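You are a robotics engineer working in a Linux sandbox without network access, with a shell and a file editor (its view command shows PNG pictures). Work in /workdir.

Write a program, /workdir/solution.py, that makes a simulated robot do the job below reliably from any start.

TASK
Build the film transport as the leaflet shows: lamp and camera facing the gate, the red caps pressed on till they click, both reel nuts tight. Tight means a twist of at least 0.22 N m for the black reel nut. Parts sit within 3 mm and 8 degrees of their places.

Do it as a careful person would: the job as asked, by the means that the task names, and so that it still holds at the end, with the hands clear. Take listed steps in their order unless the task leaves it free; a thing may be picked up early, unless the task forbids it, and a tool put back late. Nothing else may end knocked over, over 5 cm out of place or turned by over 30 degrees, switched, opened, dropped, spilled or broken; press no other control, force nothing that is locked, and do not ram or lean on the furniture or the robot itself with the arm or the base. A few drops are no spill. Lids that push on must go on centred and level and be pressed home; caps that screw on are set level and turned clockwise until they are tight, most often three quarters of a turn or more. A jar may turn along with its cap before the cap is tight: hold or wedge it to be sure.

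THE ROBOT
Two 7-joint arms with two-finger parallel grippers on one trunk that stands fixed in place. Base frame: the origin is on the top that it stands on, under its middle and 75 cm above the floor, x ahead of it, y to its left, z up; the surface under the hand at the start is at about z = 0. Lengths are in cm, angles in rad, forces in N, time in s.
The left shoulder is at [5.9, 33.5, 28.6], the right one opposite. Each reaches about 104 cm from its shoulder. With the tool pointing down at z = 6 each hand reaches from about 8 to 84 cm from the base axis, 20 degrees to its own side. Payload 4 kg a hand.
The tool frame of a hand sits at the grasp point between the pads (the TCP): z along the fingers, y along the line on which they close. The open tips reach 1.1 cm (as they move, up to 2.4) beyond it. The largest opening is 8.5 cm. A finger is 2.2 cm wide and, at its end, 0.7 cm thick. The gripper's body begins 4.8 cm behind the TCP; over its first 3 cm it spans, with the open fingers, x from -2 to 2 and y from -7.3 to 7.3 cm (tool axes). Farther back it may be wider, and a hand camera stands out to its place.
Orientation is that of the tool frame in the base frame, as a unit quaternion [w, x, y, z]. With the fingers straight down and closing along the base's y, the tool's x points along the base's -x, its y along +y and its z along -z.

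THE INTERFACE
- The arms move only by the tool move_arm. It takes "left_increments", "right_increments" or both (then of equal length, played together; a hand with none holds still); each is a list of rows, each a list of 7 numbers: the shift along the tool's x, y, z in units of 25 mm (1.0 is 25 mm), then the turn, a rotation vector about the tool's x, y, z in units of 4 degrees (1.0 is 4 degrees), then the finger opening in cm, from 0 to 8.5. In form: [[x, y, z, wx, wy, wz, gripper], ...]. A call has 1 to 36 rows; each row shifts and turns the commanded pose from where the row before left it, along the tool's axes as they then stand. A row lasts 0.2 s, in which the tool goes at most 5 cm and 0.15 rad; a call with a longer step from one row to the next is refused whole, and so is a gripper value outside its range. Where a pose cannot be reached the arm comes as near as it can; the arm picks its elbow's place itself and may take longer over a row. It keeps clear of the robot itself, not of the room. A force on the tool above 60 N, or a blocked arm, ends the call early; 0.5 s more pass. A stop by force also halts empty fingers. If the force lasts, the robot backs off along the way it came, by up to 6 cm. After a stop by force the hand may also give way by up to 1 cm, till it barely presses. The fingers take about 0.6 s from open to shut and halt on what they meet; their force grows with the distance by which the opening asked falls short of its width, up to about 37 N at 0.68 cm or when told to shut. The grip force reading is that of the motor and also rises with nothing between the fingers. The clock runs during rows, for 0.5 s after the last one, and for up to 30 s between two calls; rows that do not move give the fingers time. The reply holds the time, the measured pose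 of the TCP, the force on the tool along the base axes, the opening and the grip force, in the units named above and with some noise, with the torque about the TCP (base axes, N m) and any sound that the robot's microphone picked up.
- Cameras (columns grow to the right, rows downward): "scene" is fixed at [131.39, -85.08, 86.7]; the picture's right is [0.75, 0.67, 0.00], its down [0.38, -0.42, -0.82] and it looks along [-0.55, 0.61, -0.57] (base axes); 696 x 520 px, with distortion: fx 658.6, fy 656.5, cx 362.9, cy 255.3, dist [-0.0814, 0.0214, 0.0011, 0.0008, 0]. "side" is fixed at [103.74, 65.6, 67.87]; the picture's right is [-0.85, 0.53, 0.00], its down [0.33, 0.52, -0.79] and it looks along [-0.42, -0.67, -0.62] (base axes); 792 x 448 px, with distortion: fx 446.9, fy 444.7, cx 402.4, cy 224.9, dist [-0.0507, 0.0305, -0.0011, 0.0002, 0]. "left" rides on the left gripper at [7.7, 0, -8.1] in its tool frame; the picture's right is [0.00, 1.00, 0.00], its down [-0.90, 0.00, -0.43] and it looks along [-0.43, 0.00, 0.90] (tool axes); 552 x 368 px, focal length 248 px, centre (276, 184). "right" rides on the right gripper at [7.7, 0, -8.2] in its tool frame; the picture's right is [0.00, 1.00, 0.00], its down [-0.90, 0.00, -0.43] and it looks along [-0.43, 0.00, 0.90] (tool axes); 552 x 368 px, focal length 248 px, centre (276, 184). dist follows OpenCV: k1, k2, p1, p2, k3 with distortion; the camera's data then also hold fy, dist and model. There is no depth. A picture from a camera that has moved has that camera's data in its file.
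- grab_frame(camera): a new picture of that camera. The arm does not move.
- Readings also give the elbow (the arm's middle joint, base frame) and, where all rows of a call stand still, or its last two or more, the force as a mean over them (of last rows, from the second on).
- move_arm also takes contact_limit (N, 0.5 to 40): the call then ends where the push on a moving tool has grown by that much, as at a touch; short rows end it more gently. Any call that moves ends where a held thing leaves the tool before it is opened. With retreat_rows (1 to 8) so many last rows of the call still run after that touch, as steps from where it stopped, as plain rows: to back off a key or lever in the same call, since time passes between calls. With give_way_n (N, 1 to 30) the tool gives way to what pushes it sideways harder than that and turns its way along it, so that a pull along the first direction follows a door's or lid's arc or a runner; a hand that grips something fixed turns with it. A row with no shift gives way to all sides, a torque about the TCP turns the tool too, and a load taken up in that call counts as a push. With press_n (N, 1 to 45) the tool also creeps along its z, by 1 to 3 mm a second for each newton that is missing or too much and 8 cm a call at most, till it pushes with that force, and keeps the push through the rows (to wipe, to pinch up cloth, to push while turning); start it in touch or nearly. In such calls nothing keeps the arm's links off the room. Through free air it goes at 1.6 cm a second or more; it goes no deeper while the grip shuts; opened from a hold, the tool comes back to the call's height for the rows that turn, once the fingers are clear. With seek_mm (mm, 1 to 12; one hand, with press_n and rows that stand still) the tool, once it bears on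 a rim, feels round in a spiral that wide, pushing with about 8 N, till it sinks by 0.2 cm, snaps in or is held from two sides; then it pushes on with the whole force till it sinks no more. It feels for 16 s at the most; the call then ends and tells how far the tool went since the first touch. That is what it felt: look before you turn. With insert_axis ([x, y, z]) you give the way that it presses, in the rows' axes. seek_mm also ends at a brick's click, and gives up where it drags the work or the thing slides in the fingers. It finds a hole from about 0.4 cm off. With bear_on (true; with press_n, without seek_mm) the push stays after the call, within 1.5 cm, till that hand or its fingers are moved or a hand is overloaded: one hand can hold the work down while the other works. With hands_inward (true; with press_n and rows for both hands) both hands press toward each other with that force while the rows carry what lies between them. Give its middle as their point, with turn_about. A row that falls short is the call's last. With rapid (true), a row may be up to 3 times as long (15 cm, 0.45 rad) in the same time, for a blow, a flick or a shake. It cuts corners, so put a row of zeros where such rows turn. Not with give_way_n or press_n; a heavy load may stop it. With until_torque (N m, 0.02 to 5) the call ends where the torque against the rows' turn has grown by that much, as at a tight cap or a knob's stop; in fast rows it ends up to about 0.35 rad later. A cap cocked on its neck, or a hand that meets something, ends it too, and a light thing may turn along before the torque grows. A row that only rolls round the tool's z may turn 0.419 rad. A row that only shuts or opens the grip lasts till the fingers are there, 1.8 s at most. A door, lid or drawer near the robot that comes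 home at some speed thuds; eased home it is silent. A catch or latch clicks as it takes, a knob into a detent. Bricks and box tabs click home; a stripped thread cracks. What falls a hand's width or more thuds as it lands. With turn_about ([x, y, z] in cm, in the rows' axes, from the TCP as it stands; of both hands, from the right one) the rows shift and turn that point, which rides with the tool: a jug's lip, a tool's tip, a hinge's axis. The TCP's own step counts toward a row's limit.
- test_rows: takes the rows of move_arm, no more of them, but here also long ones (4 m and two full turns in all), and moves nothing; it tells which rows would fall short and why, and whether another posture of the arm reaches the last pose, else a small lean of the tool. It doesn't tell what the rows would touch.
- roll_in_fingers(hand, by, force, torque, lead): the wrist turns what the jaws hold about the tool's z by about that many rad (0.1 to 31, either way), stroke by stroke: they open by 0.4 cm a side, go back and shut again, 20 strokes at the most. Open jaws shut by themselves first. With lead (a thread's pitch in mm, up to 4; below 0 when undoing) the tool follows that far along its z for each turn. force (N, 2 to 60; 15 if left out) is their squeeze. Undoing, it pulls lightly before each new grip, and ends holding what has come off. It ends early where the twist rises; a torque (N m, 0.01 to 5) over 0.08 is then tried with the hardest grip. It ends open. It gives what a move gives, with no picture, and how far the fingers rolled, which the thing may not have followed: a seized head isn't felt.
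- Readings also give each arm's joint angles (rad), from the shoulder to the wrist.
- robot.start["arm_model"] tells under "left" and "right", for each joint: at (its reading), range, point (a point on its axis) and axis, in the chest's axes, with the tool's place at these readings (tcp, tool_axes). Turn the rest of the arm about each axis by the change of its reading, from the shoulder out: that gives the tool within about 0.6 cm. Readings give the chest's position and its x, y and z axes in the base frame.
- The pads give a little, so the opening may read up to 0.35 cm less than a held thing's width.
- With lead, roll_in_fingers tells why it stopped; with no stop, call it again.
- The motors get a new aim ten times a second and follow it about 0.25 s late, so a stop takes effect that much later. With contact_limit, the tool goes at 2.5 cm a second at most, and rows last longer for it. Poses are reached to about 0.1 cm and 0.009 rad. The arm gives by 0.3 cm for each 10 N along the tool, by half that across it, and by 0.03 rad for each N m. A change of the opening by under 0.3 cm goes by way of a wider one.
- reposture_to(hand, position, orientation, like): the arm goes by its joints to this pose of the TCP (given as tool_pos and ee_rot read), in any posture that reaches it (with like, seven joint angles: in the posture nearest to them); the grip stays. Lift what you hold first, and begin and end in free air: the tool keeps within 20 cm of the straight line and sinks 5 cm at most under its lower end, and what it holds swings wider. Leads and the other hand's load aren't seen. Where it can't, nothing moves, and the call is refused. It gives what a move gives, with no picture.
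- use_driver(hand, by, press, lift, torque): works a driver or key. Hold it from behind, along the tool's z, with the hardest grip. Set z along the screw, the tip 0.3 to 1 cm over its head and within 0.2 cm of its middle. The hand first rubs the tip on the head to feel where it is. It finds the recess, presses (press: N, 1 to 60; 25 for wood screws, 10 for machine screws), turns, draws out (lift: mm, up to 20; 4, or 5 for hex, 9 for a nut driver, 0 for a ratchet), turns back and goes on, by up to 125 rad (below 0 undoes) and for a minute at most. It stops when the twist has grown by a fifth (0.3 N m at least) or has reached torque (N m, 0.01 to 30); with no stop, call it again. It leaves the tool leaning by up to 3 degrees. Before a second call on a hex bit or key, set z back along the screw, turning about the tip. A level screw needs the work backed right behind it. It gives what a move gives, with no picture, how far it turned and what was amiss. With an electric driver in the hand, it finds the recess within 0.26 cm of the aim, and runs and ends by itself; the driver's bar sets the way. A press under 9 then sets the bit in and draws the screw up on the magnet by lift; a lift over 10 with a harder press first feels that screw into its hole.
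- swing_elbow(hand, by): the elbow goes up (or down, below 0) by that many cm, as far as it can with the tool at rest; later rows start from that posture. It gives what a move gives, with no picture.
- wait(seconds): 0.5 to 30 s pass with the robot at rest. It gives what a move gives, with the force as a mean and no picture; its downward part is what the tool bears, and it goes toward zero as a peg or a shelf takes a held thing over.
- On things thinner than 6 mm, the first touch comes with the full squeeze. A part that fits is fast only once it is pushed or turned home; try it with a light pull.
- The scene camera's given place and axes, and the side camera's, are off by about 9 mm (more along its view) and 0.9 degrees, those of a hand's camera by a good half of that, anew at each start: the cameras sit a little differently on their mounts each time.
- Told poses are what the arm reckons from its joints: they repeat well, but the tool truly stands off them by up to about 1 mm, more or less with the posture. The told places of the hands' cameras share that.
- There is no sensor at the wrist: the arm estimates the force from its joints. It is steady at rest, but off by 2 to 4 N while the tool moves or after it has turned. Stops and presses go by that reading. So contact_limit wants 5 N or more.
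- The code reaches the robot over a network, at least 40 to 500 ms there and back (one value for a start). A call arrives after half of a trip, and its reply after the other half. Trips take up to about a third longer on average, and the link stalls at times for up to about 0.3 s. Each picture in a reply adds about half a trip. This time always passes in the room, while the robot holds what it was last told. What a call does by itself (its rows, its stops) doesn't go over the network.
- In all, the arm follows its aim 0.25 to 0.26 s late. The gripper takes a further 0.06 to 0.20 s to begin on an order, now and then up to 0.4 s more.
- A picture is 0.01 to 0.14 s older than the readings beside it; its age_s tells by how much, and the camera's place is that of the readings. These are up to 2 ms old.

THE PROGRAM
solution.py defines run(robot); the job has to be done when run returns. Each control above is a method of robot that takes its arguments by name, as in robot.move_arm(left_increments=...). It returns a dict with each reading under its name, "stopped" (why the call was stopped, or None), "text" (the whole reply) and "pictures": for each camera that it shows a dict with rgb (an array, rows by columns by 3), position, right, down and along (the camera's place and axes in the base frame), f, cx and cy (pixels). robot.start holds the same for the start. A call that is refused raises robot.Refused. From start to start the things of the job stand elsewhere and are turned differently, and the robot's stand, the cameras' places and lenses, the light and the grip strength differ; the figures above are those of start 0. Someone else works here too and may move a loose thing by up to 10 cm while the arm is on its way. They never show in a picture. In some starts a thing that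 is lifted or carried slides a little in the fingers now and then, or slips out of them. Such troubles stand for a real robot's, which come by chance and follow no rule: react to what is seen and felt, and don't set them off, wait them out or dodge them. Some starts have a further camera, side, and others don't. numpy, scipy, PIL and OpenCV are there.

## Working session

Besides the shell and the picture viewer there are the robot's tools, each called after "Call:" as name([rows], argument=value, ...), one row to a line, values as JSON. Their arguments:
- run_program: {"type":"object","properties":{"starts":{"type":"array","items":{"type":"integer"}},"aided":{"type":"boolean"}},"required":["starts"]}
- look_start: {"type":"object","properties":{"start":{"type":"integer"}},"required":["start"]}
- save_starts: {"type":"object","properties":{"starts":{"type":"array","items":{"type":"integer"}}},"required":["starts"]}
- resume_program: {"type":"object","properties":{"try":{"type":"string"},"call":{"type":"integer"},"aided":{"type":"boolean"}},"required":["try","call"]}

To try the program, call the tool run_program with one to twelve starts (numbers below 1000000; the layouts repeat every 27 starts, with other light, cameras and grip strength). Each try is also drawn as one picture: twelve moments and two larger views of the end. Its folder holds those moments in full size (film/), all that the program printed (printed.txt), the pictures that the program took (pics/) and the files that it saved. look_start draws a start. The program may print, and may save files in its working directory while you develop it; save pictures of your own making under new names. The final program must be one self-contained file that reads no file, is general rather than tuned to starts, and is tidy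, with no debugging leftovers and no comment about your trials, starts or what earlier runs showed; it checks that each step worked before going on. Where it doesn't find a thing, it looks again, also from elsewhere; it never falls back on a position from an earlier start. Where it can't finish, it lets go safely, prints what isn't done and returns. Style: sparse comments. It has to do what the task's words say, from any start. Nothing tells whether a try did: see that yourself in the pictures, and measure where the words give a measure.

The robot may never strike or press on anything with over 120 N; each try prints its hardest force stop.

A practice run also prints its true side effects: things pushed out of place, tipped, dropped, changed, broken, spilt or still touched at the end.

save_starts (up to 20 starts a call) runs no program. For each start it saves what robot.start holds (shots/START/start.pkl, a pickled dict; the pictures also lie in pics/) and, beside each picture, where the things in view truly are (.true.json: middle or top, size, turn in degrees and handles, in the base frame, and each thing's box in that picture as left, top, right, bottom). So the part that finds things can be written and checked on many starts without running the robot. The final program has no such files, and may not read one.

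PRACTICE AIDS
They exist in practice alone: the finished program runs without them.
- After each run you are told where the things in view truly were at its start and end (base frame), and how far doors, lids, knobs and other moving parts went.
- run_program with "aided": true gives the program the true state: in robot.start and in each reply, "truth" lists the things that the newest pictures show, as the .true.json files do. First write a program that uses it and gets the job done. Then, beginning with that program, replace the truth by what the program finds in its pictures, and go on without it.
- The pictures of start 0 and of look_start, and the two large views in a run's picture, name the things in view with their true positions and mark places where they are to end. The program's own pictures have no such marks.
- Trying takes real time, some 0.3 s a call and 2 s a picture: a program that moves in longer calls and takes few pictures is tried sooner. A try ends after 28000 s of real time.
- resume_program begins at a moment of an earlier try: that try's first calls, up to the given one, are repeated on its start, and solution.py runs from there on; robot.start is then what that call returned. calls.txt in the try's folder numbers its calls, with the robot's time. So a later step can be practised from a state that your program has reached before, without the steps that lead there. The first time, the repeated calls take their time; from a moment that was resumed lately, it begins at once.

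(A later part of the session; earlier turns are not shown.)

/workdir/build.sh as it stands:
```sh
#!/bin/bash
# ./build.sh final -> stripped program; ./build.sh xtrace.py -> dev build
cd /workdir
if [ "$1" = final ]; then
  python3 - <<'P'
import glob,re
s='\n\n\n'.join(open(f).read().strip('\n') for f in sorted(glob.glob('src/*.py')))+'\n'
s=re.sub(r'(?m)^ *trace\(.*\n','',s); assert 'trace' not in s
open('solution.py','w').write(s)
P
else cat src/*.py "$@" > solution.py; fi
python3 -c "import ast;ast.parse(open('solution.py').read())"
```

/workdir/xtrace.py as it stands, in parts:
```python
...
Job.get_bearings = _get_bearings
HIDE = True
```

```bash
cd /workdir && cat src/f_plan.py; cat sim.py fuzz.py
```

```text
# ---------------------------------------------------------------- choosing a grasp

TRAVEL_HEIGHT = 10.5


@lru_cache(None)
def fingers(opening, wider=0.0):
    return Shape(*finger_solids(opening, wider), step=0.6)


def spins(step=15):
    return pose(rotation=rot(np.outer(rad(np.arange(0, 360, step)), Z)))


def likenesses(kind, T):
    """The poses that look the same as T."""
    if kind.round:
        T = T @ pose(rotation=rot(Z * np.arctan2(T[2, 1], T[2, 0] + 0.02))) @ spins()
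    return np.reshape([T @ likeness for likeness in kind.likenesses], (-1, 4, 4))


@lru_cache(None)
def grasps(kind):
    """Tool poses in a part's frame, with the width held and a cost that grows as the hold gets slighter."""
    found = []
    for face, axis, cost in kind.holds:
        closing, width, half = np.eye(3)[axis], 2 * face.half[axis], face.half[2 if axis < 2 else 0]
        tip, hand = tip_reach(width), fingers(width + 0.5)
        grid = [spaced(h, h / 4 + 1e-3) for h in face.half * (1 - closing)]
        spots = face.centre + np.array(list(itertools.product(*grid)))
        anchors, asides = ([0], [-0.9, -0.45, 0, 0.45, 0.9]) if half < 1.5 else ([1.1 - half, 0, half - 1.1], [0])
        depths = np.linspace(-0.3, min(half, 1.3), 9 if kind.round else 5)
        approaches = [X] if axis == 2 else rot(np.outer(rad(np.arange(-180, 180, 7.5)), closing)) @ -Z
        for z, way in itertools.product(approaches, [1] if kind.round else [1, -1]):
            axes = np.c_[np.cross(way * closing, z), way * closing, z]
            G = pose([face.centre + anchor * Z + axes @ (aside, 0, depth - tip)
                      for anchor, aside, depth in itertools.product(anchors, asides, depths)], axes)
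            local = moved(inverse(G), spots)
            inside = np.minimum(1.1 - np.abs(local[..., 0]), tip - local[..., 2])
            share = ramp(inside, 0, 0.4).mean(1) * max(1, half / 1.3) * max(1, face.half[int(axis != 1)] / 0.9)
            free = hand.distance(moved(inverse(G), kind.shape.skin[::2])).min(1) > 0.1
            off_centre = np.abs(local[..., 0].mean(1)) * (1 if half < 1.5 else 0.4)
            costs = cost + 2.5 * np.maximum(1 - share, 0) + np.interp(off_centre, (0, 0.45, 0.9), (0, 0.4, 3))
            found += [(T, width, c) for T, c in zip(G[free & (share > 0.25)], costs[free & (share > 0.25)])]
    return [np.array(column) for column in zip(*found)]


def leaflet_gap(bench, arm, T):
    leaflet, (elbow, wrist) = bench.fixtures()[1], arm.joints(T, np.c_[[-0.45, 0, 0.45]])
    links = np.r_[np.linspace(arm.shoulder, elbow, 15), np.linspace(elbow, wrist, 12)]
    hand = moved(T, np.r_[HAND_BODY.skin, fingers(OPEN).skin])
    return min(leaflet.distance(links).min() - 5, leaflet.distance(hand).min())


class Clutter:
    """What a hand has to keep clear of."""

    def __init__(self, bench, *but):
        self.bench, self.ground = bench, bench.ground(0.15)
        self.points = np.concatenate([moved(body.pose, body.shape.skin) for body in bench.bodies(*but)])

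    def crowding(self, arm, T, width, spares=(2.0, 0.9, 0.5)):
        """A cost for gripping or letting go at a pose, and the opening to come and go with."""
        points = moved(inverse(T), self.points[np.linalg.norm(self.points - T[:3, 3], axis=1) < 17])
        body = min(HAND_BODY.distance(points).min(initial=9), self.ground.distance(moved(T, HAND_BODY.skin)).min(),
                   leaflet_gap(self.bench, arm, T) - 0.7)
        if body < 0.5:
            return np.inf, OPEN
        points = points[(np.abs(points[:, 1]) < 9) & (np.abs(points[:, 0]) < 7)]
        points = np.concatenate([points - rise * T[2, :3] for rise in (0, 1.2, 3)])
        choices = []
        for extra, spare in enumerate(spares):
            hand = fingers(width, min(spare, OPEN - width))
            gap, ground = hand.distance(points).min(initial=9), self.ground.distance(moved(T, hand.skin)).min()
            cost = 0.8 * extra ** 2 + 2 * ramp(gap, 0.7, 0.1) ** 2 + ramp(body, 2, 0.5)
            cost += np.interp(ground, (0, 0.1, 0.25), (5, 1, 0))
            choices.append((cost if gap > 0.12 and ground > 0 else np.inf, min(width + spare, OPEN)))
            if cost < 0.8 * (extra + 1) ** 2:
                break
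        return min(choices)


@dataclass
class Transfer:
    """One arm's way to take a part and set it down at `goal`."""
    arm: Arm
    part: Part
    cost: float
    grasp: np.ndarray
    width: float
    likeness: np.ndarray
    goal: np.ndarray
    openings: list


def plan_transfer(arm, part, goals, clutter, reaches, goal_costs=0.0, most_lean=1.0, variety=0.0, limit=np.inf):
    """The cheapest transfer to any of the goal poses, or None. Only promising grasps get the costly checks."""
    G, widths, costs = grasps(part.kind)
    ends, tables, openings = (likenesses(part.kind, part.pose), goals), [], ({}, {})
    for poses, extra, lean in zip(ends, (0.0, goal_costs), (1.0, most_lean)):
        table = np.full((len(poses), len(G)), np.inf)
        i, g = np.nonzero((poses[:, 2, :3] @ G[:, :3, 2].T < -np.cos(lean)) & np.isfinite(costs))
        T = poses[i] @ G[g]
        corners = [np.c_[np.full(len(g), x), y * (widths[g] / 2 + 0.75), tip_reach(widths[g])]
                   for x in (-1.1, 1.1) for y in (-1, 1)]
        aground = clutter.ground.distance(moved(T, np.stack(corners, 1))).min(1) < 0
        table[i, g] = np.where(aground, np.inf, arm.strain(T) + arm.misgivings(T))
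        tables.append(table + (extra + np.random.uniform(0, variety, len(poses)))[:, None])
        costs = np.where(np.isfinite(table.min(0)), costs, np.inf)
    for _ in range(2500):
        totals = costs + tables[0].min(0) + tables[1].min(0)
        g = totals.argmin()
        if not totals[g] < limit:
            return None
        picks = [table[:, g].argmin() for table in tables]
        for i, poses, table, opening in zip(picks, ends, tables, openings):
            if (i, g) not in opening:
                cost, opening[i, g] = clutter.crowding(arm, poses[i] @ G[g], widths[g])
                table[i, g] += cost
                break
        else:
            short = [end for end in (0, 1) if not reaches(arm, ends[end][picks[end]] @ G[g])]
            if not short:
                return Transfer(arm, part, totals[g], G[g], widths[g], inverse(part.pose) @ ends[0][picks[0]],
                                goals[picks[1]], [opening[i, g] for i, opening in zip(picks, openings)])
            for end in short:
                failed = ends[end][picks[end]] @ G[g]
                alike = np.einsum("sab,gbc,ac->sg", ends[end][:, :3, :3], G[:, :3, :3], failed[:3, :3], optimize=True)
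                tables[end][alike > 1 + 2 * np.cos(rad(12))] = np.inf


def best_transfer(arms, part, goals, clutter, limit=np.inf, **limits):
    best = None
    for arm in sorted(arms, key=lambda arm: -arm.side * part.position[1]):
        best = plan_transfer(arm, part, goals, clutter, limit=best.cost - 0.3 if best else limit, **limits) or best
    return best


def free_spots(bench, part, near):
    """Roomy spots on the mat close to a point, with their costs."""
    spots = moved(bench.deck, box((-9, 14), 29, (MAT_TOP + 0.5, MAT_TOP + 0.5)).skin(2.0))
    room = np.min([body.distance(spots) for body in bench.bodies(part)], 0) - part.shape.size
    costs = np.linalg.norm(spots - near, axis=1) / 12 + 2 * ramp(room, 5, 1) + 20 * np.maximum(1 - room, 0)
    found = []
    for _ in range(5):
        found.append((spots[costs.argmin()], costs.min()))
        costs[np.linalg.norm(spots - found[-1][0], axis=1) < 6] = np.inf
    return found


def awkwardness(arms, clutter, T):
    """A cost for coming at a lying part from its top end, as it takes to stand it up."""
    way = unit(-T[:3, 2] * (1, 1, 0))
    hands = [(arm, hand_pose(T[:3, 3] + 2.5 * (Z - way), np.arctan2(way[1], way[0]) + flip, np.cross(way, Z) * rad(50)))
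             for arm in arms for flip in (0, np.pi)]
    costs = [arm.strain(H) + clutter.crowding(arm, H, 3.0)[0] for arm, H in hands if arm.strain(H) < 7]
    return min(costs, default=np.inf)


def staging_point(bench, part):
    """A point beside the deck that the arm on a part's side reaches from all round."""
    middle = bench.deck[1, 3]
    return np.array([min(part.position[0], 54), middle + 26 * np.sign(part.position[1] - middle), 0])


def plan_set_down(arms, bench, part, rests, **limits):
    """A transfer to a free spot on the mat. A small part that is turned over may have to be let go just above it."""
    clutter, goals, costs = Clutter(bench, part), [], []
    spots = free_spots(bench, part, staging_point(bench, part))
    for (spot, cost), rest, spin in itertools.product(spots, rests, spins(20)):
        goal = likenesses(part.kind, standing(part.kind, spot[:2], spin[:3, :3] @ rest, MAT_TOP))
        if abs(rest[2, 2]) < 0.5:
            cost += awkwardness(arms, clutter, goal[0])
        for T, height in itertools.product(goal[::12 if part.kind.round else 1], (0, 0.35, 0.7)):
            if np.isfinite(cost) and (height == 0 or part.shape.size < 1.8):
                goals.append(shifted(T, height * Z))
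                costs.append(cost + 2 * height)
    if goals:
        return best_transfer(arms, part, np.array(goals), clutter, goal_costs=np.array(costs), **limits)


def plan_step(arms, bench, part, place, fair_cost, **limits):
    """The next transfer, if there is one, and whether it fits the part.

    Where that is too hard, it stands the part up, lays it handily, or clears it or a neighbour away.
    """
    upright, *others = rest_turns(part.kind)
    stages = [[upright], [rest for rest in others if abs(rest[2, 2]) < 0.5]][part.kind is PLATE:]
    for limit in (fair_cost, np.inf):
        transfer = best_transfer(arms, part, likenesses(part.kind, bench.deck @ place.pose), Clutter(bench, part),
                                 limit, most_lean=1.0 if part.kind is PLATE else 0.6, **limits)
        if transfer:
            return transfer, True
        for rests in stages:
            transfer = plan_set_down(arms, bench, part, rests, limit=limit, **limits)
            if transfer:
                return transfer, False
    gaps = {other: other.distance(moved(part.pose, 0.9 * part.shape.skin)).min() for other in bench.loose()}
    for other in sorted(gaps, key=gaps.get):
        if not transfer and other.kind.holds and gaps[other] < 3:
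            transfer = plan_set_down(arms, bench, other, rest_turns(other.kind)[other.kind is PLATE:], **limits)
    return transfer, False


def plan_nudge(arms, bench, part, variety):
    """An arm, a pose for its shut fingers and the shift with which they push a part into the open, or None."""
    clutter, skin, hand = Clutter(bench, part), moved(part.pose, part.shape.skin), fingers(0.0)
    bodies, best, least = bench.bodies(part), None, np.inf
    centre = np.r_[moved(part.pose, part.shape.solids[0].centre)[:2], skin[:, 2].min()]
    for yaw in rad(np.arange(0, 360, 15)):
        across, way, _ = rot(Z * yaw).T
        gaps = [min(body.distance(skin + 0.3 * Z + length * way).min() for body in bodies) for length in range(6)]
        for arm, lean, aside in itertools.product(arms, (0, 0.3), (0, -0.7, 0.7)):
            outward = rot(Z * arm.bearing(part.pose)) @ -Y
            tip = hand_pose(centre + aside * across + (0.25 + lean) * Z, yaw, lean * outward)
            starts = shifted(tip @ pose(-tip_reach(0) * Z), np.outer(np.arange(0, 8, 0.15), -way))
            start = starts[np.argmax(hand.distance(moved(inverse(starts), skin)).min(1) > 0.25)]
            for length, T in itertools.product((2, 3, 5), start @ spins(180)):
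                beyond = part.position + (length + 0.6 * part.shape.size) * way
                falls = TABLE.distance(moved(inverse(bench.origin), beyond) * (1, 1, 0)) > 0
                blocked = min(gaps[:length + 1]) < min(gaps[0], 0.2) - 0.05
                if falls or blocked or bench.level(beyond) != bench.level(centre):
                    continue
                cost = 6 * ramp(gaps[length], 3, 0) + np.linalg.norm(beyond - staging_point(bench, part)) / 2
                cost += length / 4 + abs(aside) + arm.strain(T) + arm.misgivings(T) + np.random.uniform(0, variety)
                for shift in range(length + 1):
                    if cost < least:
                        cost += clutter.crowding(arm, shifted(T, shift * way), 0.0, (0.0,))[0] / 2
                if cost < least:
                    best, least = (arm, T, (length + 0.25) * way), cost
    return best


from t8 import *
for a in arms: a.failures=[]
K={k.name:k for k in KINDS}
def loadb(f):
    deck,P,i,j=pickle.load(open(f,'rb')); b=Bench(deck); b.parts=[Part(K[n].shape,T,K[n],[],True,None if p is None else PLACES[p]) for n,T,p in P]; return b,b.parts[i],PLACES[j]
def d(tr): return f"{tr.arm.name[0]} cost {tr.cost:.1f} {desc(tr.arm,tr.part.pose@tr.likeness@tr.grasp)} | {desc(tr.arm,tr.goal@tr.grasp)} w {tr.width}"
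def solve(b,p,pl,show=6.5):
    lim=dict(reaches=lambda a,T:True); out=[]; t=time.time(); head=f'{pl.name} {p.position.round(1)} tilt {np.degrees(p.tilt):.0f}'
    for n in range(6):
        tr,fits=plan_step(arms,b,p,pl,17+3*n,**lim)
        if fits:
            if tr.cost>show or out: out.append('fit '+d(tr))
            break
        if not tr:
            nd=plan_nudge(arms,b,p,0)
            if nd: out.append(f'nudge {nd[0].name} {nd[1][:3,3]} {nd[2]}'); p.pose=shifted(p.pose,nd[2]-.25*unit(nd[2])); continue
            out.append('STUCK'); break
        out.append(f'{tr.part.kind.name}->{tr.goal[:3,3].round(1)} z{tr.goal[:3,2].round(1)} '+d(tr)); tr.part.pose=standing(tr.part.kind,tr.goal[:2,3],tr.goal[:3,:3],MAT_TOP)
    else: out.append('LOOP')
    return f'  {head} {time.time()-t:.0f}s',out
if __name__=='__main__':
  for s in sys.argv[1:]:
    b,_,_=loadb(f'benches/{s}.pkl'); print('==',s,flush=True)
    for pl in PLACES:
        p=min(b.loose(pl.kind),key=lambda p:-p.position[1]*np.sign(pl.pose[1,3])); h,out=solve(b,p,pl)
        if out: print(h,*out,sep='\n      ',flush=True)
        p.pose=b.deck@pl.pose; p.place=pl
from sim import *
import zlib
def case(seed):
    rng=np.random.default_rng(seed); F=sorted(glob.glob('runs/013_*/dbg/bench*.pkl'))
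    while True:
        b,p,pl=loadb(F[rng.integers(len(F))])
        if p.kind in(CAP,PLATE) and rng.random()<.5: continue
        k=p.kind; R=rot(Z*rng.uniform(0,7))@rest_turns(k)[rng.integers(len(k.rests))]
        for _ in range(50):
            t=rng.uniform(0,1)**3; xy=p.position*(1-t)+t*(b.deck@pl.pose)[:3,3]+rng.normal(0,3,3); lv=float(b.level(xy)); T=standing(k,xy[:2],R,lv); sk=moved(T,k.shape.skin)
            if TABLE.distance(moved(inverse(b.deck),T[:3,3])*(1,1,0)-1.5*Z)>-.5: continue
            if min(x.distance(sk+.05*Z).min() for x in b.bodies(p)+[Clutter(b,p).ground])>0 and all(k.shape.distance(moved(inverse(T),moved(x.pose,x.shape.skin))).min()>-.01 for x in b.bodies(p)): p.pose=T; return b,p,pl,lv
if __name__=='__main__':
  for seed in range(int(sys.argv[1]),int(sys.argv[2])):
    b,p,pl,lv=case(seed); loc=(p.position-b.deck[:3,3]).round(1); z=p.pose[:3,2].round(1); h,o=solve(b,p,pl)
    print(seed,h,'local',loc,'z',z,[x.split('->')[0][:5] if '->' in x else x[:5] for x in o],flush=True)
```

```bash
cd /workdir && sed -i 's/^HIDE = True/HIDE = False/' xtrace.py && ./build.sh xtrace.py && timeout 500 python3 fuzz.py 0 20 2>&1 | cut -c1-170; df -h /workdir | tail -1
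```

```text
0   white roller on the right corner pin [ 67.9 -14.5   2.1] tilt 0 5s local [11.  -6.6  2.1] z [0. 0. 1.] []
1   brass spacer on the left corner pin [ 63.5 -22.9   1.9] tilt 90 7s local [ 11.6 -14.9   1.9] z [ 0.4 -0.9  0. ] ['brass', 'brass', 'fit r']
2   green roller on the right inner pin [48.2  9.1  5.1] tilt 0 9s local [-8.9 12.2  5.1] z [0. 0. 1.] []
3   brass spacer on the left corner pin [68.4 12.1  1.6] tilt 0 5s local [11.4 15.1  1.6] z [0. 0. 1.] []
4   pressure plate [50.7 23.1  2.7] tilt 90 2s local [-6.3 21.1  2.7] z [0.9 0.5 0. ] ['fit l']
5   red cap on the right corner pin [74.5 -4.3  1.8] tilt 180 4s local [17.5  3.9  1.8] z [-0.  0. -1.] ['red c', 'red c', 'fit r']
6   blue core on the left spindle [ 65.5 -27.4   3.6] tilt 90 4s local [  8.4 -24.4   3.6] z [0.7 0.7 0. ] ['blue ', 'fit r']
7   reel nut on the right spindle [ 55.2 -28.6   2.9] tilt 90 1s local [ -1.8 -25.5   2.9] z [-0. -1.  0.] ['reel ', 'fit r']
8   film gate [ 63.9 -20.2   2.2] tilt 90 1s local [  6.8 -22.3   2.2] z [ 0.6 -0.8  0. ] ['film ', 'fit r']
9   green roller on the right inner pin [71.2 30.2  2.9] tilt 90 1s local [14.3 33.2  2.9] z [0.9 0.4 0. ] ['green', 'fit l']
10   reel platter on the left spindle [51.  24.7  2. ] tilt 0 1s local [-6.1 22.6  2. ] z [0. 0. 1.] []
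11   blue core on the left spindle [ 59.2 -31.    1.9] tilt 0 1s local [  7.2 -23.    1.9] z [0. 0. 1.] []
12   pressure plate [ 74.8 -11.6   1.6] tilt 80 1s local [17.8 -3.5  1.6] z [ 1.  -0.2  0.2] ['press', 'fit r']
13   white roller on the left corner pin [66.1 17.   2.4] tilt 90 3s local [ 9.2 19.9  2.4] z [-0.3 -1.   0. ] ['white', 'fit l']
14   sprocket on the left inner pin [ 74.5 -20.2   2.1] tilt 0 0s local [ 17.4 -17.2   2.1] z [0. 0. 1.] []
15   reel platter on the right spindle [ 44.  -32.8   2. ] tilt 0 0s local [-13.  -29.8   2. ] z [0. 0. 1.] []
16   lamp house [ 74.1 -18.9   2.8] tilt 90 1s local [ 17.1 -25.9   2.8] z [-1.   0.1  0. ] ['lamp ', 'fit r']
17   brass spacer on the left corner pin [62.2 34.4  1.9] tilt 90 4s local [ 5.2 32.4  1.9] z [ 0.9 -0.4  0. ] ['brass', 'fit l']
18   white roller on the left corner pin [65.2 22.6  2.1] tilt 0 0s local [ 8.4 25.5  2.1] z [0. 0. 1.] []
19   reel platter on the right spindle [ 46.3 -26.8   2. ] tilt 0 0s local [-10.8 -33.7   2. ] z [0. 0. 1.] []
/dev/vda        252G  5.1G   77G   7% /
```

Call:
run_program(starts=[270,274,280,281,282,283,287,291,292,293,294,296])

```text
start 270: the program ran to its end; ended at 1424 s after 513 calls; force stops 0; side effects: none; picture: runs/017_start270/film.png
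truly, at the start (base frame, cm): reel platter middle [46.5, -29.8, 2.0], turned 90.0 degrees; yellow film core middle [68.8, 37.2, 0.8], turned -64.0 degrees; brass spacer middle [57.2, 30.9, 1.6], turned 66.0 degrees; white guide roller middle [70.9, -35.5, 2.1], turned -110.0 degrees; reel platter middle [46.5, 23.8, 2.0], turned 90.0 degrees; blue film core middle [60.1, -28.5, 1.9], turned 100.0 degrees; brass spacer middle [50.7, 32.1, 0.5], turned 2.0 degrees; white guide roller middle [44.5, 32.2, 1.5], turned -69.0 degrees; green cleaning roller middle [37.5, 27.9, 2.1], turned -43.0 degrees; film sprocket middle [51.0, -38.2, 1.6], turned 168.0 degrees; film gate middle [61.5, -20.9, 3.4], turned -3.0 degrees; pressure plate middle [55.8, 18.8, 1.6], turned 146.0 degrees; lamp house middle [71.9, -27.8, 3.4], turned 10.0 degrees; scanner camera middle [69.5, 29.2, 3.5], turned -1.0 degrees; black reel nut middle [59.8, -41.1, 0.7], turned -82.0 degrees; black reel nut middle [71.8, 22.4, 1.8], turned -85.0 degrees
truly, at the end (base frame, cm): reel platter middle [52.7, -12.8, 5.9], turned 120.0 degrees; yellow film core middle [52.6, -12.7, 6.1], turned -109.0 degrees; brass spacer middle [63.6, -15.6, 4.6], turned 22.0 degrees; white guide roller middle [63.6, -15.6, 6.1], turned -110.0 degrees; reel platter middle [52.7, 6.8, 5.9], turned 60.0 degrees; blue film core middle [52.7, 6.8, 6.1], turned 145.0 degrees; brass spacer middle [63.6, 9.6, 4.6], turned 79.0 degrees; white guide roller middle [63.6, 9.6, 6.1], turned -179.0 degrees; green cleaning roller middle [61.2, -10.0, 6.1], turned -58.0 degrees; film sprocket middle [61.2, 4.0, 6.1], turned -93.0 degrees; film gate middle [59.8, -3.0, 5.4], turned -90.0 degrees; pressure plate middle [59.7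, -3.0, 7.2], turned 90.0 degrees; lamp house middle [64.1, -3.0, 5.4], turned 90.0 degrees; scanner camera middle [52.4, -2.9, 5.5], turned 90.0 degrees; black reel nut middle [52.7, -12.8, 7.6], turned -73.0 degrees; black reel nut middle [52.7, 6.8, 7.6], turned -89.0 degrees

start 274: the program ran to its end; ended at 1357 s after 481 calls; force stops 0; side effects: none; picture: runs/017_start274/film.png
truly, at the start (base frame, cm): reel platter middle [46.5, -34.8, 2.0], turned 90.0 degrees; yellow film core middle [62.8, 20.1, 1.9], turned 81.0 degrees; brass spacer middle [59.6, 14.8, 1.6], turned 1.0 degrees; white guide roller middle [72.3, -35.5, 2.1], turned -50.0 degrees; reel platter middle [40.4, 23.2, 2.0], turned 125.0 degrees; blue film core middle [50.5, -44.8, 0.8], turned -46.0 degrees; brass spacer middle [74.1, -5.1, 1.6], turned 113.0 degrees; white guide roller middle [69.1, 6.2, 2.1], turned -95.0 degrees; green cleaning roller middle [56.9, 30.7, 1.0], turned -164.0 degrees; film sprocket middle [67.6, -27.2, 2.1], turned 57.0 degrees; film gate middle [70.1, -17.0, 3.4], turned -114.0 degrees; pressure plate middle [50.3, 27.7, 2.1], turned 70.0 degrees; lamp house middle [58.1, -35.4, 3.4], turned -72.0 degrees; scanner camera middle [72.0, 18.3, 3.5], turned 101.0 degrees; black reel nut middle [41.7, -43.7, 1.0], turned 42.0 degrees; black reel nut middle [63.0, 27.9, 0.7], turned -14.0 degrees
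truly, at the end (base frame, cm): reel platter middle [52.7, -17.8, 5.9], turned 108.0 degrees; yellow film core middle [52.6, -17.9, 6.1], turned 53.0 degrees; brass spacer middle [63.6, 4.6, 4.6], turned -29.0 degrees; white guide roller middle [63.6, -20.6, 6.1], turned -35.0 degrees; reel platter middle [52.7, 1.8, 5.9], turned 139.0 degrees; blue film core middle [52.6, 1.8, 6.1], turned 59.0 degrees; brass spacer middle [63.6, -20.6, 4.6], turned 82.0 degrees; white guide roller middle [63.6, 4.6, 6.1], turned -127.0 degrees; green cleaning roller middle [61.2, -15.0, 6.1], turned 151.0 degrees; film sprocket middle [61.2, -1.0, 6.1], turned 102.0 degrees; film gate middle [59.8, -8.0, 5.4], turned -90.0 degrees; pressure plate middle [59.8, -8.0, 7.2], turned 90.0 degrees; lamp house middle [64.1, -8.1, 5.4], turned 90.0 degrees; scanner camera middle [52.3, -8.1, 5.5], turned 90.0 degrees; black reel nut middle [52.7, -17.8, 7.6], turned 129.0 degrees; black reel nut middle [52.7, 1.8, 7.6], turned 23.0 degrees

start 280: the program ran to its end; ended at 1310 s after 510 calls; force stops 0; side effects: none; picture: runs/017_start280/film.png
truly, at the start (base frame, cm): reel platter middle [39.4, -36.8, 2.0], turned -80.0 degrees; yellow film core middle [57.1, 19.1, 1.9], turned 87.0 degrees; brass spacer middle [75.0, -14.0, 1.6], turned 84.0 degrees; white guide roller middle [60.8, -39.6, 1.2], turned -13.0 degrees; reel platter middle [40.4, 29.5, 2.0], turned 175.0 degrees; blue film core middle [49.9, -40.6, 0.8], turned -151.0 degrees; brass spacer middle [75.1, -24.0, 1.6], turned 71.0 degrees; white guide roller middle [54.7, 32.5, 1.6], turned -41.0 degrees; green cleaning roller middle [71.2, 11.1, 2.1], turned -155.0 degrees; film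 sprocket middle [47.2, -27.7, 2.1], turned -82.0 degrees; film gate middle [65.1, -29.8, 3.4], turned -1.0 degrees; pressure plate middle [71.4, 2.8, 1.6], turned -62.0 degrees; lamp house middle [53.7, -24.0, 3.4], turned -172.0 degrees; scanner camera middle [75.0, 26.7, 3.5], turned -17.0 degrees; black reel nut middle [56.2, -33.9, 1.8], turned 172.0 degrees; black reel nut middle [62.9, 33.3, 0.7], turned -52.0 degrees
truly, at the end (base frame, cm): reel platter middle [52.7, -12.9, 5.9], turned -51.0 degrees; yellow film core middle [52.7, -12.9, 6.1], turned 58.0 degrees; brass spacer middle [63.6, 9.6, 4.6], turned 114.0 degrees; white guide roller middle [63.7, -15.6, 6.1], turned -172.0 degrees; reel platter middle [52.7, 6.7, 5.9], turned 147.0 degrees; blue film core middle [52.8, 6.7, 6.1], turned -47.0 degrees; brass spacer middle [63.6, -15.6, 4.6], turned 72.0 degrees; white guide roller middle [63.6, 9.6, 6.1], turned -90.0 degrees; green cleaning roller middle [61.2, -10.0, 6.1], turned 129.0 degrees; film sprocket middle [61.2, 3.9, 6.1], turned -52.0 degrees; film gate middle [59.8, -3.0, 5.4], turned -90.0 degrees; pressure plate middle [59.8, -3.0, 7.2], turned 90.0 degrees; lamp house middle [64.2, -3.0, 5.4], turned 90.0 degrees; scanner camera middle [52.4, -3.0, 5.5], turned 90.0 degrees; black reel nut middle [52.7, -12.8, 7.6], turned 176.0 degrees; black reel nut middle [52.7, 6.8, 7.6], turned -15.0 degrees

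start 281: the program ran to its end; ended at 1466 s after 599 calls; force stops 0; side effects: none; picture: runs/017_start281/film.png
truly, at the start (base frame, cm): reel platter middle [46.9, -37.8, 1.9], turned -15.0 degrees; yellow film core middle [47.6, 20.2, 1.9], turned 72.0 degrees; brass spacer middle [70.6, -8.3, 1.6], turned 140.0 degrees; white guide roller middle [67.2, -39.3, 1.0], turned -155.0 degrees; reel platter middle [39.8, 30.5, 2.0], turned -98.0 degrees; blue film core middle [58.0, -37.8, 1.7], turned 121.0 degrees; brass spacer middle [68.6, 21.5, 1.6], turned -52.0 degrees; white guide roller middle [55.0, 20.0, 2.1], turned -14.0 degrees; green cleaning roller middle [75.4, 28.8, 2.1], turned 33.0 degrees; film sprocket middle [66.4, -27.5, 2.1], turned 124.0 degrees; film gate middle [60.5, -30.5, 3.4], turned 25.0 degrees; pressure plate middle [70.1, 13.3, 1.6], turned -132.0 degrees; lamp house middle [48.4, -24.3, 3.4], turned 169.0 degrees; scanner camera middle [63.0, 33.3, 2.4], turned -95.0 degrees; black reel nut middle [58.8, -23.9, 1.8], turned -91.0 degrees; black reel nut middle [51.2, 33.0, 0.7], turned -17.0 degrees
truly, at the end (base frame, cm): reel platter middle [52.7, -12.8, 5.9], turned 36.0 degrees; yellow film core middle [52.7, -12.8, 6.1], turned 27.0 degrees; brass spacer middle [63.6, -15.6, 4.6], turned 155.0 degrees; white guide roller middle [63.6, -15.6, 6.1], turned -50.0 degrees; reel platter middle [52.8, 6.8, 5.9], turned -128.0 degrees; blue film core middle [52.8, 6.8, 6.1], turned -132.0 degrees; brass spacer middle [63.7, 9.6, 4.6], turned -63.0 degrees; white guide roller middle [63.6, 9.5, 6.1], turned -29.0 degrees; green cleaning roller middle [61.2, -10.0, 6.1], turned -12.0 degrees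; film sprocket middle [61.2, 4.0, 6.1], turned 154.0 degrees; film gate middle [59.8, -3.1, 5.4], turned 89.0 degrees; pressure plate middle [59.9, -3.1, 7.2], turned 90.0 degrees; lamp house middle [64.2, -3.0, 5.4], turned 90.0 degrees; scanner camera middle [52.3, -3.1, 5.5], turned 90.0 degrees; black reel nut middle [52.7, -12.8, 7.6], turned -95.0 degrees; black reel nut middle [52.7, 6.8, 7.6], turned 24.0 degrees

start 282: the program ran to its end; ended at 1243 s after 464 calls; force stops 0; side effects: none; picture: runs/017_start282/film.png
truly, at the start (base frame, cm): reel platter middle [37.3, -32.4, 2.0], turned -22.0 degrees; yellow film core middle [57.0, 26.2, 1.9], turned 90.0 degrees; brass spacer middle [76.6, 22.7, 0.5], turned 43.0 degrees; white guide roller middle [71.4, -28.3, 2.1], turned 116.0 degrees; reel platter middle [48.1, 27.9, 2.0], turned -174.0 degrees; blue film core middle [62.4, -26.1, 1.9], turned 54.0 degrees; brass spacer middle [59.1, 17.8, 1.6], turned -32.0 degrees; white guide roller middle [37.0, 26.9, 2.1], turned 94.0 degrees; green cleaning roller middle [73.1, 12.3, 2.1], turned 170.0 degrees; film sprocket middle [72.6, -22.4, 2.1], turned -123.0 degrees; film gate middle [64.8, -40.9, 1.1], turned -5.0 degrees; pressure plate middle [63.7, 35.6, 2.1], turned 165.0 degrees; lamp house middle [46.2, -21.5, 3.4], turned 101.0 degrees; scanner camera middle [69.5, 27.0, 3.5], turned -92.0 degrees; black reel nut middle [55.0, -38.9, 0.7], turned -24.0 degrees; black reel nut middle [69.1, 33.6, 0.7], turned -30.0 degrees
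truly, at the end (base frame, cm): reel platter middle [52.7, -12.8, 5.9], turned 68.0 degrees; yellow film core middle [52.7, -12.8, 6.1], turned 60.0 degrees; brass spacer middle [63.7, 9.6, 4.6], turned 43.0 degrees; white guide roller middle [63.6, -15.6, 6.1], turned 131.0 degrees; reel platter middle [52.7, 6.8, 5.9], turned 156.0 degrees; blue film core middle [52.8, 6.8, 6.1], turned 99.0 degrees; brass spacer middle [63.6, -15.6, 4.6], turned -70.0 degrees; white guide roller middle [63.7, 9.6, 6.1], turned 140.0 degrees; green cleaning roller middle [61.2, -10.0, 6.1], turned 154.0 degrees; film sprocket middle [61.2, 4.0, 6.1], turned -108.0 degrees; film gate middle [59.8, -3.1, 5.4], turned -90.0 degrees; pressure plate middle [59.8, -3.1, 7.2], turned 90.0 degrees; lamp house middle [64.2, -3.0, 5.4], turned 90.0 degrees; scanner camera middle [52.3, -3.0, 5.5], turned 90.0 degrees; black reel nut middle [52.7, -12.8, 7.6], turned 76.0 degrees; black reel nut middle [52.7, 6.8, 7.6], turned -154.0 degrees

start 283: the program ran to its end; ended at 1347 s after 518 calls; force stops 0; side effects: none; picture: runs/017_start283/film.png
truly, at the start (base frame, cm): reel platter middle [40.1, -36.8, 2.0], turned -46.0 degrees; yellow film core middle [48.6, 17.4, 1.9], turned 59.0 degrees; brass spacer middle [76.8, 12.2, 0.5], turned -2.0 degrees; white guide roller middle [59.9, -39.4, 1.0], turned -136.0 degrees; reel platter middle [41.3, 32.4, 1.8], turned 38.0 degrees; blue film core middle [66.6, -32.3, 1.9], turned -142.0 degrees; brass spacer middle [63.5, 30.7, 1.6], turned -15.0 degrees; white guide roller middle [64.1, 16.0, 2.1], turned -90.0 degrees; green cleaning roller middle [71.6, 37.1, 1.0], turned -121.0 degrees; film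 sprocket middle [73.8, 4.5, 2.1], turned -73.0 degrees; film gate middle [62.9, -21.6, 3.4], turned 139.0 degrees; pressure plate middle [58.9, 31.4, 1.4], turned -145.0 degrees; lamp house middle [74.8, -30.8, 3.4], turned -5.0 degrees; scanner camera middle [61.6, 23.8, 3.5], turned 172.0 degrees; black reel nut middle [51.9, -39.0, 0.7], turned -114.0 degrees; black reel nut middle [76.2, -6.5, 1.4], turned -82.0 degrees
truly, at the end (base frame, cm): reel platter middle [52.7, -12.8, 5.9], turned -16.0 degrees; yellow film core middle [52.7, -12.8, 6.1], turned 30.0 degrees; brass spacer middle [63.6, -15.6, 4.6], turned -48.0 degrees; white guide roller middle [63.6, -15.6, 6.1], turned -62.0 degrees; reel platter middle [52.7, 6.8, 5.9], turned -14.0 degrees; blue film core middle [52.7, 6.8, 6.1], turned -97.0 degrees; brass spacer middle [63.6, 9.6, 4.6], turned -34.0 degrees; white guide roller middle [63.6, 9.6, 6.1], turned -59.0 degrees; green cleaning roller middle [61.2, -10.0, 6.1], turned -166.0 degrees; film sprocket middle [61.2, 4.0, 6.1], turned -73.0 degrees; film gate middle [59.8, -3.0, 5.4], turned -91.0 degrees; pressure plate middle [59.8, -3.0, 7.2], turned 89.0 degrees; lamp house middle [64.1, -3.0, 5.4], turned 90.0 degrees; scanner camera middle [52.4, -3.0, 5.5], turned 90.0 degrees; black reel nut middle [52.7, -12.8, 7.6], turned -13.0 degrees; black reel nut middle [52.7, 6.8, 7.6], turned 30.0 degrees

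start 287: the program ran to its end; ended at 1583 s after 608 calls; force stops 0; side effects: none; picture: runs/017_start287/film.png
truly, at the start (base frame, cm): reel platter middle [45.1, -43.4, 1.8], turned 89.0 degrees; yellow film core middle [54.5, 20.8, 1.9], turned -71.0 degrees; brass spacer middle [70.3, 5.8, 1.6], turned 176.0 degrees; white guide roller middle [70.7, -15.7, 2.1], turned 35.0 degrees; reel platter middle [39.6, 24.4, 2.0], turned -44.0 degrees; blue film core middle [55.9, -33.5, 1.9], turned -72.0 degrees; brass spacer middle [49.4, 29.9, 0.5], turned 159.0 degrees; white guide roller middle [74.8, 21.0, 2.1], turned 57.0 degrees; green cleaning roller middle [68.0, 19.4, 2.1], turned -48.0 degrees; film sprocket middle [62.0, -46.3, 1.0], turned -40.0 degrees; film gate middle [74.3, -41.4, 3.4], turned -102.0 degrees; pressure plate middle [75.3, -14.5, 1.6], turned -133.0 degrees; lamp house middle [63.9, -34.0, 3.4], turned 102.0 degrees; scanner camera middle [71.4, 30.2, 2.4], turned -110.0 degrees; black reel nut middle [74.0, -22.9, 1.8], turned 52.0 degrees; black reel nut middle [50.8, 13.6, 1.8], turned -172.0 degrees
truly, at the end (base frame, cm): reel platter middle [52.7, -17.8, 5.9], turned 141.0 degrees; yellow film core middle [52.6, -17.9, 6.1], turned -101.0 degrees; brass spacer middle [63.6, -20.6, 4.6], turned 160.0 degrees; white guide roller middle [63.7, -20.6, 6.1], turned 50.0 degrees; reel platter middle [52.7, 1.7, 5.9], turned -56.0 degrees; blue film core middle [52.7, 1.7, 6.1], turned -44.0 degrees; brass spacer middle [63.7, 4.6, 4.6], turned 128.0 degrees; white guide roller middle [63.6, 4.6, 6.1], turned 43.0 degrees; green cleaning roller middle [61.2, -15.0, 6.1], turned -78.0 degrees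; film sprocket middle [61.2, -1.0, 6.1], turned 5.0 degrees; film gate middle [59.8, -8.0, 5.4], turned -90.0 degrees; pressure plate middle [59.7, -8.0, 7.2], turned 90.0 degrees; lamp house middle [64.2, -8.1, 5.4], turned 90.0 degrees; scanner camera middle [52.4, -8.0, 5.5], turned 89.0 degrees; black reel nut middle [52.7, -17.8, 7.6], turned 32.0 degrees; black reel nut middle [52.7, 1.8, 7.6], turned 167.0 degrees

start 291: the program ran to its end; ended at 1318 s after 500 calls; force stops 0; side effects: none; picture: runs/017_start291/film.png
truly, at the start (base frame, cm): reel platter middle [34.8, -33.0, 2.0], turned 113.0 degrees; yellow film core middle [45.5, 28.7, 1.9], turned -74.0 degrees; brass spacer middle [58.6, 6.7, 1.6], turned -169.0 degrees; white guide roller middle [61.4, -5.5, 2.1], turned 153.0 degrees; reel platter middle [32.7, 28.2, 2.0], turned 101.0 degrees; blue film core middle [55.1, -39.5, 0.8], turned -160.0 degrees; brass spacer middle [64.2, 22.3, 1.6], turned 132.0 degrees; white guide roller middle [59.0, 21.8, 2.1], turned -3.0 degrees; green cleaning roller middle [60.2, 29.7, 2.1], turned 11.0 degrees; film sprocket middle [63.5, -29.1, 2.1], turned 130.0 degrees; film gate middle [44.3, -21.8, 3.4], turned 19.0 degrees; pressure plate middle [67.0, -10.9, 0.9], turned -36.0 degrees; lamp house middle [61.2, -41.1, 1.6], turned -5.0 degrees; scanner camera middle [58.0, 38.4, 2.4], turned 166.0 degrees; black reel nut middle [62.8, -16.7, 1.8], turned 108.0 degrees; black reel nut middle [59.0, 10.1, 1.8], turned 154.0 degrees
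truly, at the end (base frame, cm): reel platter middle [42.7, -12.8, 5.9], turned 158.0 degrees; yellow film core middle [42.6, -12.8, 6.1], turned -120.0 degrees; brass spacer middle [53.6, -15.6, 4.6], turned -154.0 degrees; white guide roller middle [53.6, -15.6, 6.1], turned 138.0 degrees; reel platter middle [42.7, 6.8, 5.9], turned 80.0 degrees; blue film core middle [42.7, 6.8, 6.1], turned -30.0 degrees; brass spacer middle [53.6, 9.6, 4.6], turned 102.0 degrees; white guide roller middle [53.6, 9.6, 6.1], turned -19.0 degrees; green cleaning roller middle [51.2, -10.0, 6.1], turned -34.0 degrees; film sprocket middle [51.2, 4.0, 6.1], turned 175.0 degrees; film gate middle [49.8, -3.0, 5.4], turned 89.0 degrees; pressure plate middle [49.8, -2.9, 7.2], turned 89.0 degrees; lamp house middle [54.1, -3.0, 5.4], turned 90.0 degrees; scanner camera middle [42.3, -3.0, 5.5], turned 90.0 degrees; black reel nut middle [42.7, -12.8, 7.6], turned 102.0 degrees; black reel nut middle [42.7, 6.8, 7.6], turned 64.0 degrees

start 292: the program ran to its end; ended at 1397 s after 513 calls; force stops 0; side effects: none; picture: runs/017_start292/film.png
truly, at the start (base frame, cm): reel platter middle [37.3, -37.5, 2.0], turned -48.0 degrees; yellow film core middle [48.2, 14.5, 1.9], turned -15.0 degrees; brass spacer middle [74.0, -17.4, 1.6], turned -9.0 degrees; white guide roller middle [74.7, -33.4, 2.1], turned 14.0 degrees; reel platter middle [42.4, 24.5, 2.0], turned -175.0 degrees; blue film core middle [56.8, -46.8, 0.8], turned 104.0 degrees; brass spacer middle [75.0, 13.6, 1.6], turned 29.0 degrees; white guide roller middle [72.0, 20.7, 2.1], turned 64.0 degrees; green cleaning roller middle [73.4, 32.0, 1.0], turned -109.0 degrees; film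 sprocket middle [50.2, -28.5, 2.1], turned -111.0 degrees; film gate middle [70.7, -26.6, 3.4], turned -48.0 degrees; pressure plate middle [74.5, 9.1, 1.6], turned -155.0 degrees; lamp house middle [71.0, -39.8, 3.4], turned -33.0 degrees; scanner camera middle [59.4, 28.0, 2.4], turned -85.0 degrees; black reel nut middle [57.0, -36.6, 1.8], turned -135.0 degrees; black reel nut middle [64.7, 12.2, 1.8], turned 120.0 degrees
truly, at the end (base frame, cm): reel platter middle [52.7, -17.8, 5.9], turned 27.0 degrees; yellow film core middle [52.7, -17.8, 6.1], turned -46.0 degrees; brass spacer middle [63.6, -20.6, 4.6], turned -39.0 degrees; white guide roller middle [63.6, -20.6, 6.1], turned 29.0 degrees; reel platter middle [52.7, 1.8, 5.9], turned 170.0 degrees; blue film core middle [52.8, 1.8, 6.1], turned 134.0 degrees; brass spacer middle [63.6, 4.6, 4.6], turned 44.0 degrees; white guide roller middle [63.7, 4.6, 6.1], turned 43.0 degrees; green cleaning roller middle [61.3, -15.0, 6.1], turned -154.0 degrees; film sprocket middle [61.2, -1.0, 6.1], turned -80.0 degrees; film gate middle [59.9, -7.9, 5.4], turned -90.0 degrees; pressure plate middle [59.9, -7.9, 7.2], turned 90.0 degrees; lamp house middle [64.2, -8.0, 5.4], turned 90.0 degrees; scanner camera middle [52.4, -7.9, 5.5], turned 90.0 degrees; black reel nut middle [52.7, -17.8, 7.6], turned -139.0 degrees; black reel nut middle [52.7, 1.8, 7.6], turned 133.0 degrees

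start 293: the program ran to its end; ended at 1513 s after 571 calls; force stops 0; side effects: none; picture: runs/017_start293/film.png
truly, at the start (base frame, cm): reel platter middle [41.5, -34.8, 2.0], turned 90.0 degrees; yellow film core middle [45.3, 29.1, 0.8], turned -1.0 degrees; brass spacer middle [72.0, 19.1, 0.5], turned 62.0 degrees; white guide roller middle [47.7, -43.4, 1.5], turned -124.0 degrees; reel platter middle [51.0, 15.5, 2.0], turned 85.0 degrees; blue film core middle [60.3, -46.7, 0.8], turned 170.0 degrees; brass spacer middle [64.4, -6.8, 1.6], turned 52.0 degrees; white guide roller middle [40.0, 19.2, 2.1], turned 62.0 degrees; green cleaning roller middle [55.8, 28.9, 1.0], turned -61.0 degrees; film sprocket middle [54.4, -34.6, 2.1], turned 57.0 degrees; film gate middle [61.1, -29.5, 3.4], turned 171.0 degrees; pressure plate middle [70.1, -15.0, 1.6], turned 24.0 degrees; lamp house middle [70.2, -27.3, 3.4], turned 44.0 degrees; scanner camera middle [68.6, 26.2, 3.5], turned -116.0 degrees; black reel nut middle [59.9, -35.6, 1.8], turned 107.0 degrees; black reel nut middle [68.4, 3.4, 1.8], turned 179.0 degrees
truly, at the end (base frame, cm): reel platter middle [47.7, -17.8, 5.9], turned 105.0 degrees; yellow film core middle [47.8, -17.8, 6.1], turned 0.0 degrees; brass spacer middle [58.7, 4.6, 4.6], turned -26.0 degrees; white guide roller middle [58.6, -20.7, 6.1], turned -35.0 degrees; reel platter middle [47.7, 1.8, 5.9], turned 71.0 degrees; blue film core middle [47.7, 1.9, 6.1], turned -99.0 degrees; brass spacer middle [58.6, -20.6, 4.6], turned 37.0 degrees; white guide roller middle [58.7, 4.6, 6.1], turned 1.0 degrees; green cleaning roller middle [56.2, -15.0, 6.1], turned -32.0 degrees; film sprocket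 middle [56.3, -1.0, 6.1], turned 168.0 degrees; film gate middle [54.9, -8.0, 5.4], turned 90.0 degrees; pressure plate middle [54.9, -8.0, 7.2], turned 90.0 degrees; lamp house middle [59.2, -8.0, 5.4], turned 90.0 degrees; scanner camera middle [47.3, -8.0, 5.5], turned 90.0 degrees; black reel nut middle [47.7, -17.8, 7.6], turned 102.0 degrees; black reel nut middle [47.7, 1.8, 7.6], turned 154.0 degrees

start 294: the program ran to its end; ended at 1461 s after 597 calls; force stops 0; side effects: none; picture: runs/017_start294/film.png
truly, at the start (base frame, cm): reel platter middle [35.9, -36.5, 2.0], turned -157.0 degrees; yellow film core middle [49.8, 23.3, 1.9], turned -134.0 degrees; brass spacer middle [71.3, -26.6, 0.5], turned 66.0 degrees; white guide roller middle [71.0, -39.5, 1.0], turned 93.0 degrees; reel platter middle [35.2, 27.3, 2.0], turned -69.0 degrees; blue film core middle [51.0, -24.4, 1.9], turned -174.0 degrees; brass spacer middle [68.8, 0.9, 1.6], turned 66.0 degrees; white guide roller middle [51.0, 32.8, 1.0], turned 155.0 degrees; green cleaning roller middle [65.4, 11.6, 2.1], turned -21.0 degrees; film sprocket middle [62.2, -25.5, 2.1], turned 87.0 degrees; film gate middle [59.1, -42.1, 2.3], turned 18.0 degrees; pressure plate middle [51.9, 14.8, 1.6], turned -3.0 degrees; lamp house middle [46.0, -41.5, 1.7], turned 172.0 degrees; scanner camera middle [70.0, 31.4, 2.4], turned -25.0 degrees; black reel nut middle [67.0, -22.0, 1.8], turned -169.0 degrees; black reel nut middle [60.8, 26.1, 1.8], turned 89.0 degrees
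truly, at the end (base frame, cm): reel platter middle [47.7, -12.8, 5.9], turned -127.0 degrees; yellow film core middle [47.6, -12.8, 6.1], turned -165.0 degrees; brass spacer middle [58.6, -15.6, 4.6], turned 67.0 degrees; white guide roller middle [58.6, -15.6, 6.1], turned 123.0 degrees; reel platter middle [47.7, 6.8, 5.9], turned -39.0 degrees; blue film core middle [47.7, 6.8, 6.1], turned -145.0 degrees; brass spacer middle [58.6, 9.6, 4.6], turned 83.0 degrees; white guide roller middle [58.6, 9.6, 6.1], turned -128.0 degrees; green cleaning roller middle [56.2, -10.0, 6.1], turned -95.0 degrees; film sprocket middle [56.3, 4.0, 6.1], turned 71.0 degrees; film gate middle [54.8, -3.1, 5.4], turned 90.0 degrees; pressure plate middle [54.8, -3.0, 7.2], turned 90.0 degrees; lamp house middle [59.1, -3.0, 5.4], turned 89.0 degrees; scanner camera middle [47.4, -3.0, 5.5], turned 90.0 degrees; black reel nut middle [47.7, -12.8, 7.6], turned -170.0 degrees; black reel nut middle [47.7, 6.8, 7.6], turned 53.0 degrees

start 296: the program ran to its end; ended at 1427 s after 570 calls; force stops 0; side effects: none; picture: runs/017_start296/film.png
truly, at the start (base frame, cm): reel platter middle [41.7, -23.8, 2.0], turned 89.0 degrees; yellow film core middle [64.3, 43.7, 0.8], turned 130.0 degrees; brass spacer middle [62.2, 24.7, 1.6], turned 105.0 degrees; white guide roller middle [65.7, -25.9, 2.1], turned 120.0 degrees; reel platter middle [42.0, 39.4, 2.0], turned 22.0 degrees; blue film core middle [51.3, -25.5, 1.9], turned 38.0 degrees; brass spacer middle [65.7, 24.4, 1.6], turned -146.0 degrees; white guide roller middle [76.8, 29.0, 1.5], turned -67.0 degrees; green cleaning roller middle [73.3, 36.6, 2.1], turned 59.0 degrees; film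 sprocket middle [50.6, -15.0, 2.1], turned -150.0 degrees; film gate middle [59.1, -30.5, 1.1], turned 5.0 degrees; pressure plate middle [72.3, 13.1, 1.6], turned -89.0 degrees; lamp house middle [64.0, -18.0, 3.4], turned 109.0 degrees; scanner camera middle [54.7, 45.2, 2.4], turned 69.0 degrees; black reel nut middle [74.6, -22.0, 1.8], turned 51.0 degrees; black reel nut middle [61.3, 29.3, 1.8], turned 109.0 degrees
truly, at the end (base frame, cm): reel platter middle [52.7, -2.8, 5.9], turned 87.0 degrees; yellow film core middle [52.7, -2.8, 6.1], turned 10.0 degrees; brass spacer middle [63.6, 19.6, 4.6], turned 149.0 degrees; white guide roller middle [63.6, -5.6, 6.1], turned 135.0 degrees; reel platter middle [52.6, 16.8, 5.9], turned -3.0 degrees; blue film core middle [52.6, 16.8, 6.1], turned 68.0 degrees; brass spacer middle [63.6, -5.6, 4.6], turned -100.0 degrees; white guide roller middle [63.6, 19.6, 6.1], turned -158.0 degrees; green cleaning roller middle [61.2, 0.0, 6.1], turned 29.0 degrees; film sprocket middle [61.2, 14.0, 6.1], turned -135.0 degrees; film gate middle [59.8, 7.0, 5.4], turned -90.0 degrees; pressure plate middle [59.9, 7.0, 7.2], turned 90.0 degrees; lamp house middle [64.1, 7.0, 5.4], turned 90.0 degrees; scanner camera middle [52.3, 7.0, 5.5], turned 89.0 degrees; black reel nut middle [52.7, -2.8, 7.6], turned 45.0 degrees; black reel nut middle [52.7, 16.8, 7.6], turned 84.0 degrees
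```

```bash
cd /workdir && cat summ.py && python3 summ.py 017 'SETBACK|nudge|lost|pressed home' 14 170; cat runs/017_*/printed.txt | head
```

```text
import sys,glob,re,os
pat=sys.argv[2] if len(sys.argv)>2 else r'SETBACK|lost|rearrange|reach '
for d in sorted(glob.glob(f'/workdir/runs/{sys.argv[1]}*' if '_' not in sys.argv[1] else f'/workdir/runs/{sys.argv[1]}'),key=lambda d:int(d.split('start')[1])):
    L=open(d+'/out.txt').read().split('\n')[:-1]; n=lambda k:sum(k in l for l in L)
    print('##',os.path.basename(d),L[-1].split()[0],'found',sum('found' in l for l in L[:[i for i,l in enumerate(L+['=====']) if '=====' in l][0]]),'lowered',n('lowered'),'felt',n('felt'),'resync',n('resync'),open(d+'/printed.txt').read()[:70].strip() if os.path.exists(d+'/printed.txt') else '')
    M=[l for l in L if re.search(pat,l)]; N=int(sys.argv[3]) if len(sys.argv)>3 else 9
    for l in M[:N]: print('  ',l[:int(sys.argv[4]) if len(sys.argv)>4 else 150])
    if len(M)>N: print('   ...',len(M))
## 017_start270 [1420|38m|p116] found 21 lowered 20 felt 4 resync 8 
   [148|6m|p25] SETBACK the right arm stopped: stopped in row 14 (right hand): the held thing left the tool; the commanded pose is now the measured one
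   [271|9m|p37] SETBACK the left arm stopped: stopped in row 5 (left hand): the held thing left the tool; the commanded pose is now the measured one
## 017_start274 [1354|37m|p104] found 21 lowered 20 felt 6 resync 8 
   [581|18m|p61] SETBACK the fingers did not get the red cap
## 017_start280 [1307|35m|p113] found 21 lowered 20 felt 4 resync 15 
## 017_start281 [1463|39m|p132] found 21 lowered 20 felt 4 resync 9 
   [155|6m|p30] nudge pressure plate [71.49 11.22 3.98] [-3.71 3.71 0. ]
   [218|8m|p34] SETBACK the robot refused reposture_to (it found no way there; nothing moved)
   [816|22m|p95] SETBACK the fingers did not get the red cap
## 017_start282 [1239|35m|p100] found 21 lowered 20 felt 2 resync 7 
   [649|19m|p75] lost yellow core [56.93 26.27 1.9 ] 0.16 0.0
## 017_start283 [1343|36m|p114] found 21 lowered 20 felt 2 resync 13 
   [570|17m|p69] SETBACK the fingers did not get the red cap
## 017_start287 [1580|40m|p143] found 21 lowered 20 felt 4 resync 9 
   [327|10m|p45] SETBACK the fingers did not get the lamp house
   [891|22m|p109] lost blue core [ 55.9 -33.58 1.9 ] 0.15 0.0
## 017_start291 [1315|40m|p110] found 21 lowered 20 felt 4 resync 9 
## 017_start292 [1394|37m|p115] found 21 lowered 20 felt 2 resync 8 
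   [626|18m|p72] SETBACK the fingers did not get the red cap
## 017_start293 [1510|44m|p129] found 21 lowered 23 felt 4 resync 10 
   [499|16m|p63] SETBACK the fingers did not get the sprocket
   [798|26m|p88] SETBACK the red cap on the right corner pin does not go home
## 017_start294 [1458|39m|p140] found 21 lowered 20 felt 4 resync 6 
## 017_start296 [1424|38m|p132] found 21 lowered 20 felt 2 resync 7 
   [672|19m|p85] SETBACK the fingers did not get the red cap
   [842|23m|p104] SETBACK the right arm stopped: stopped in row 1 (right hand): the held thing left the tool; the commanded pose is now the measured one
```

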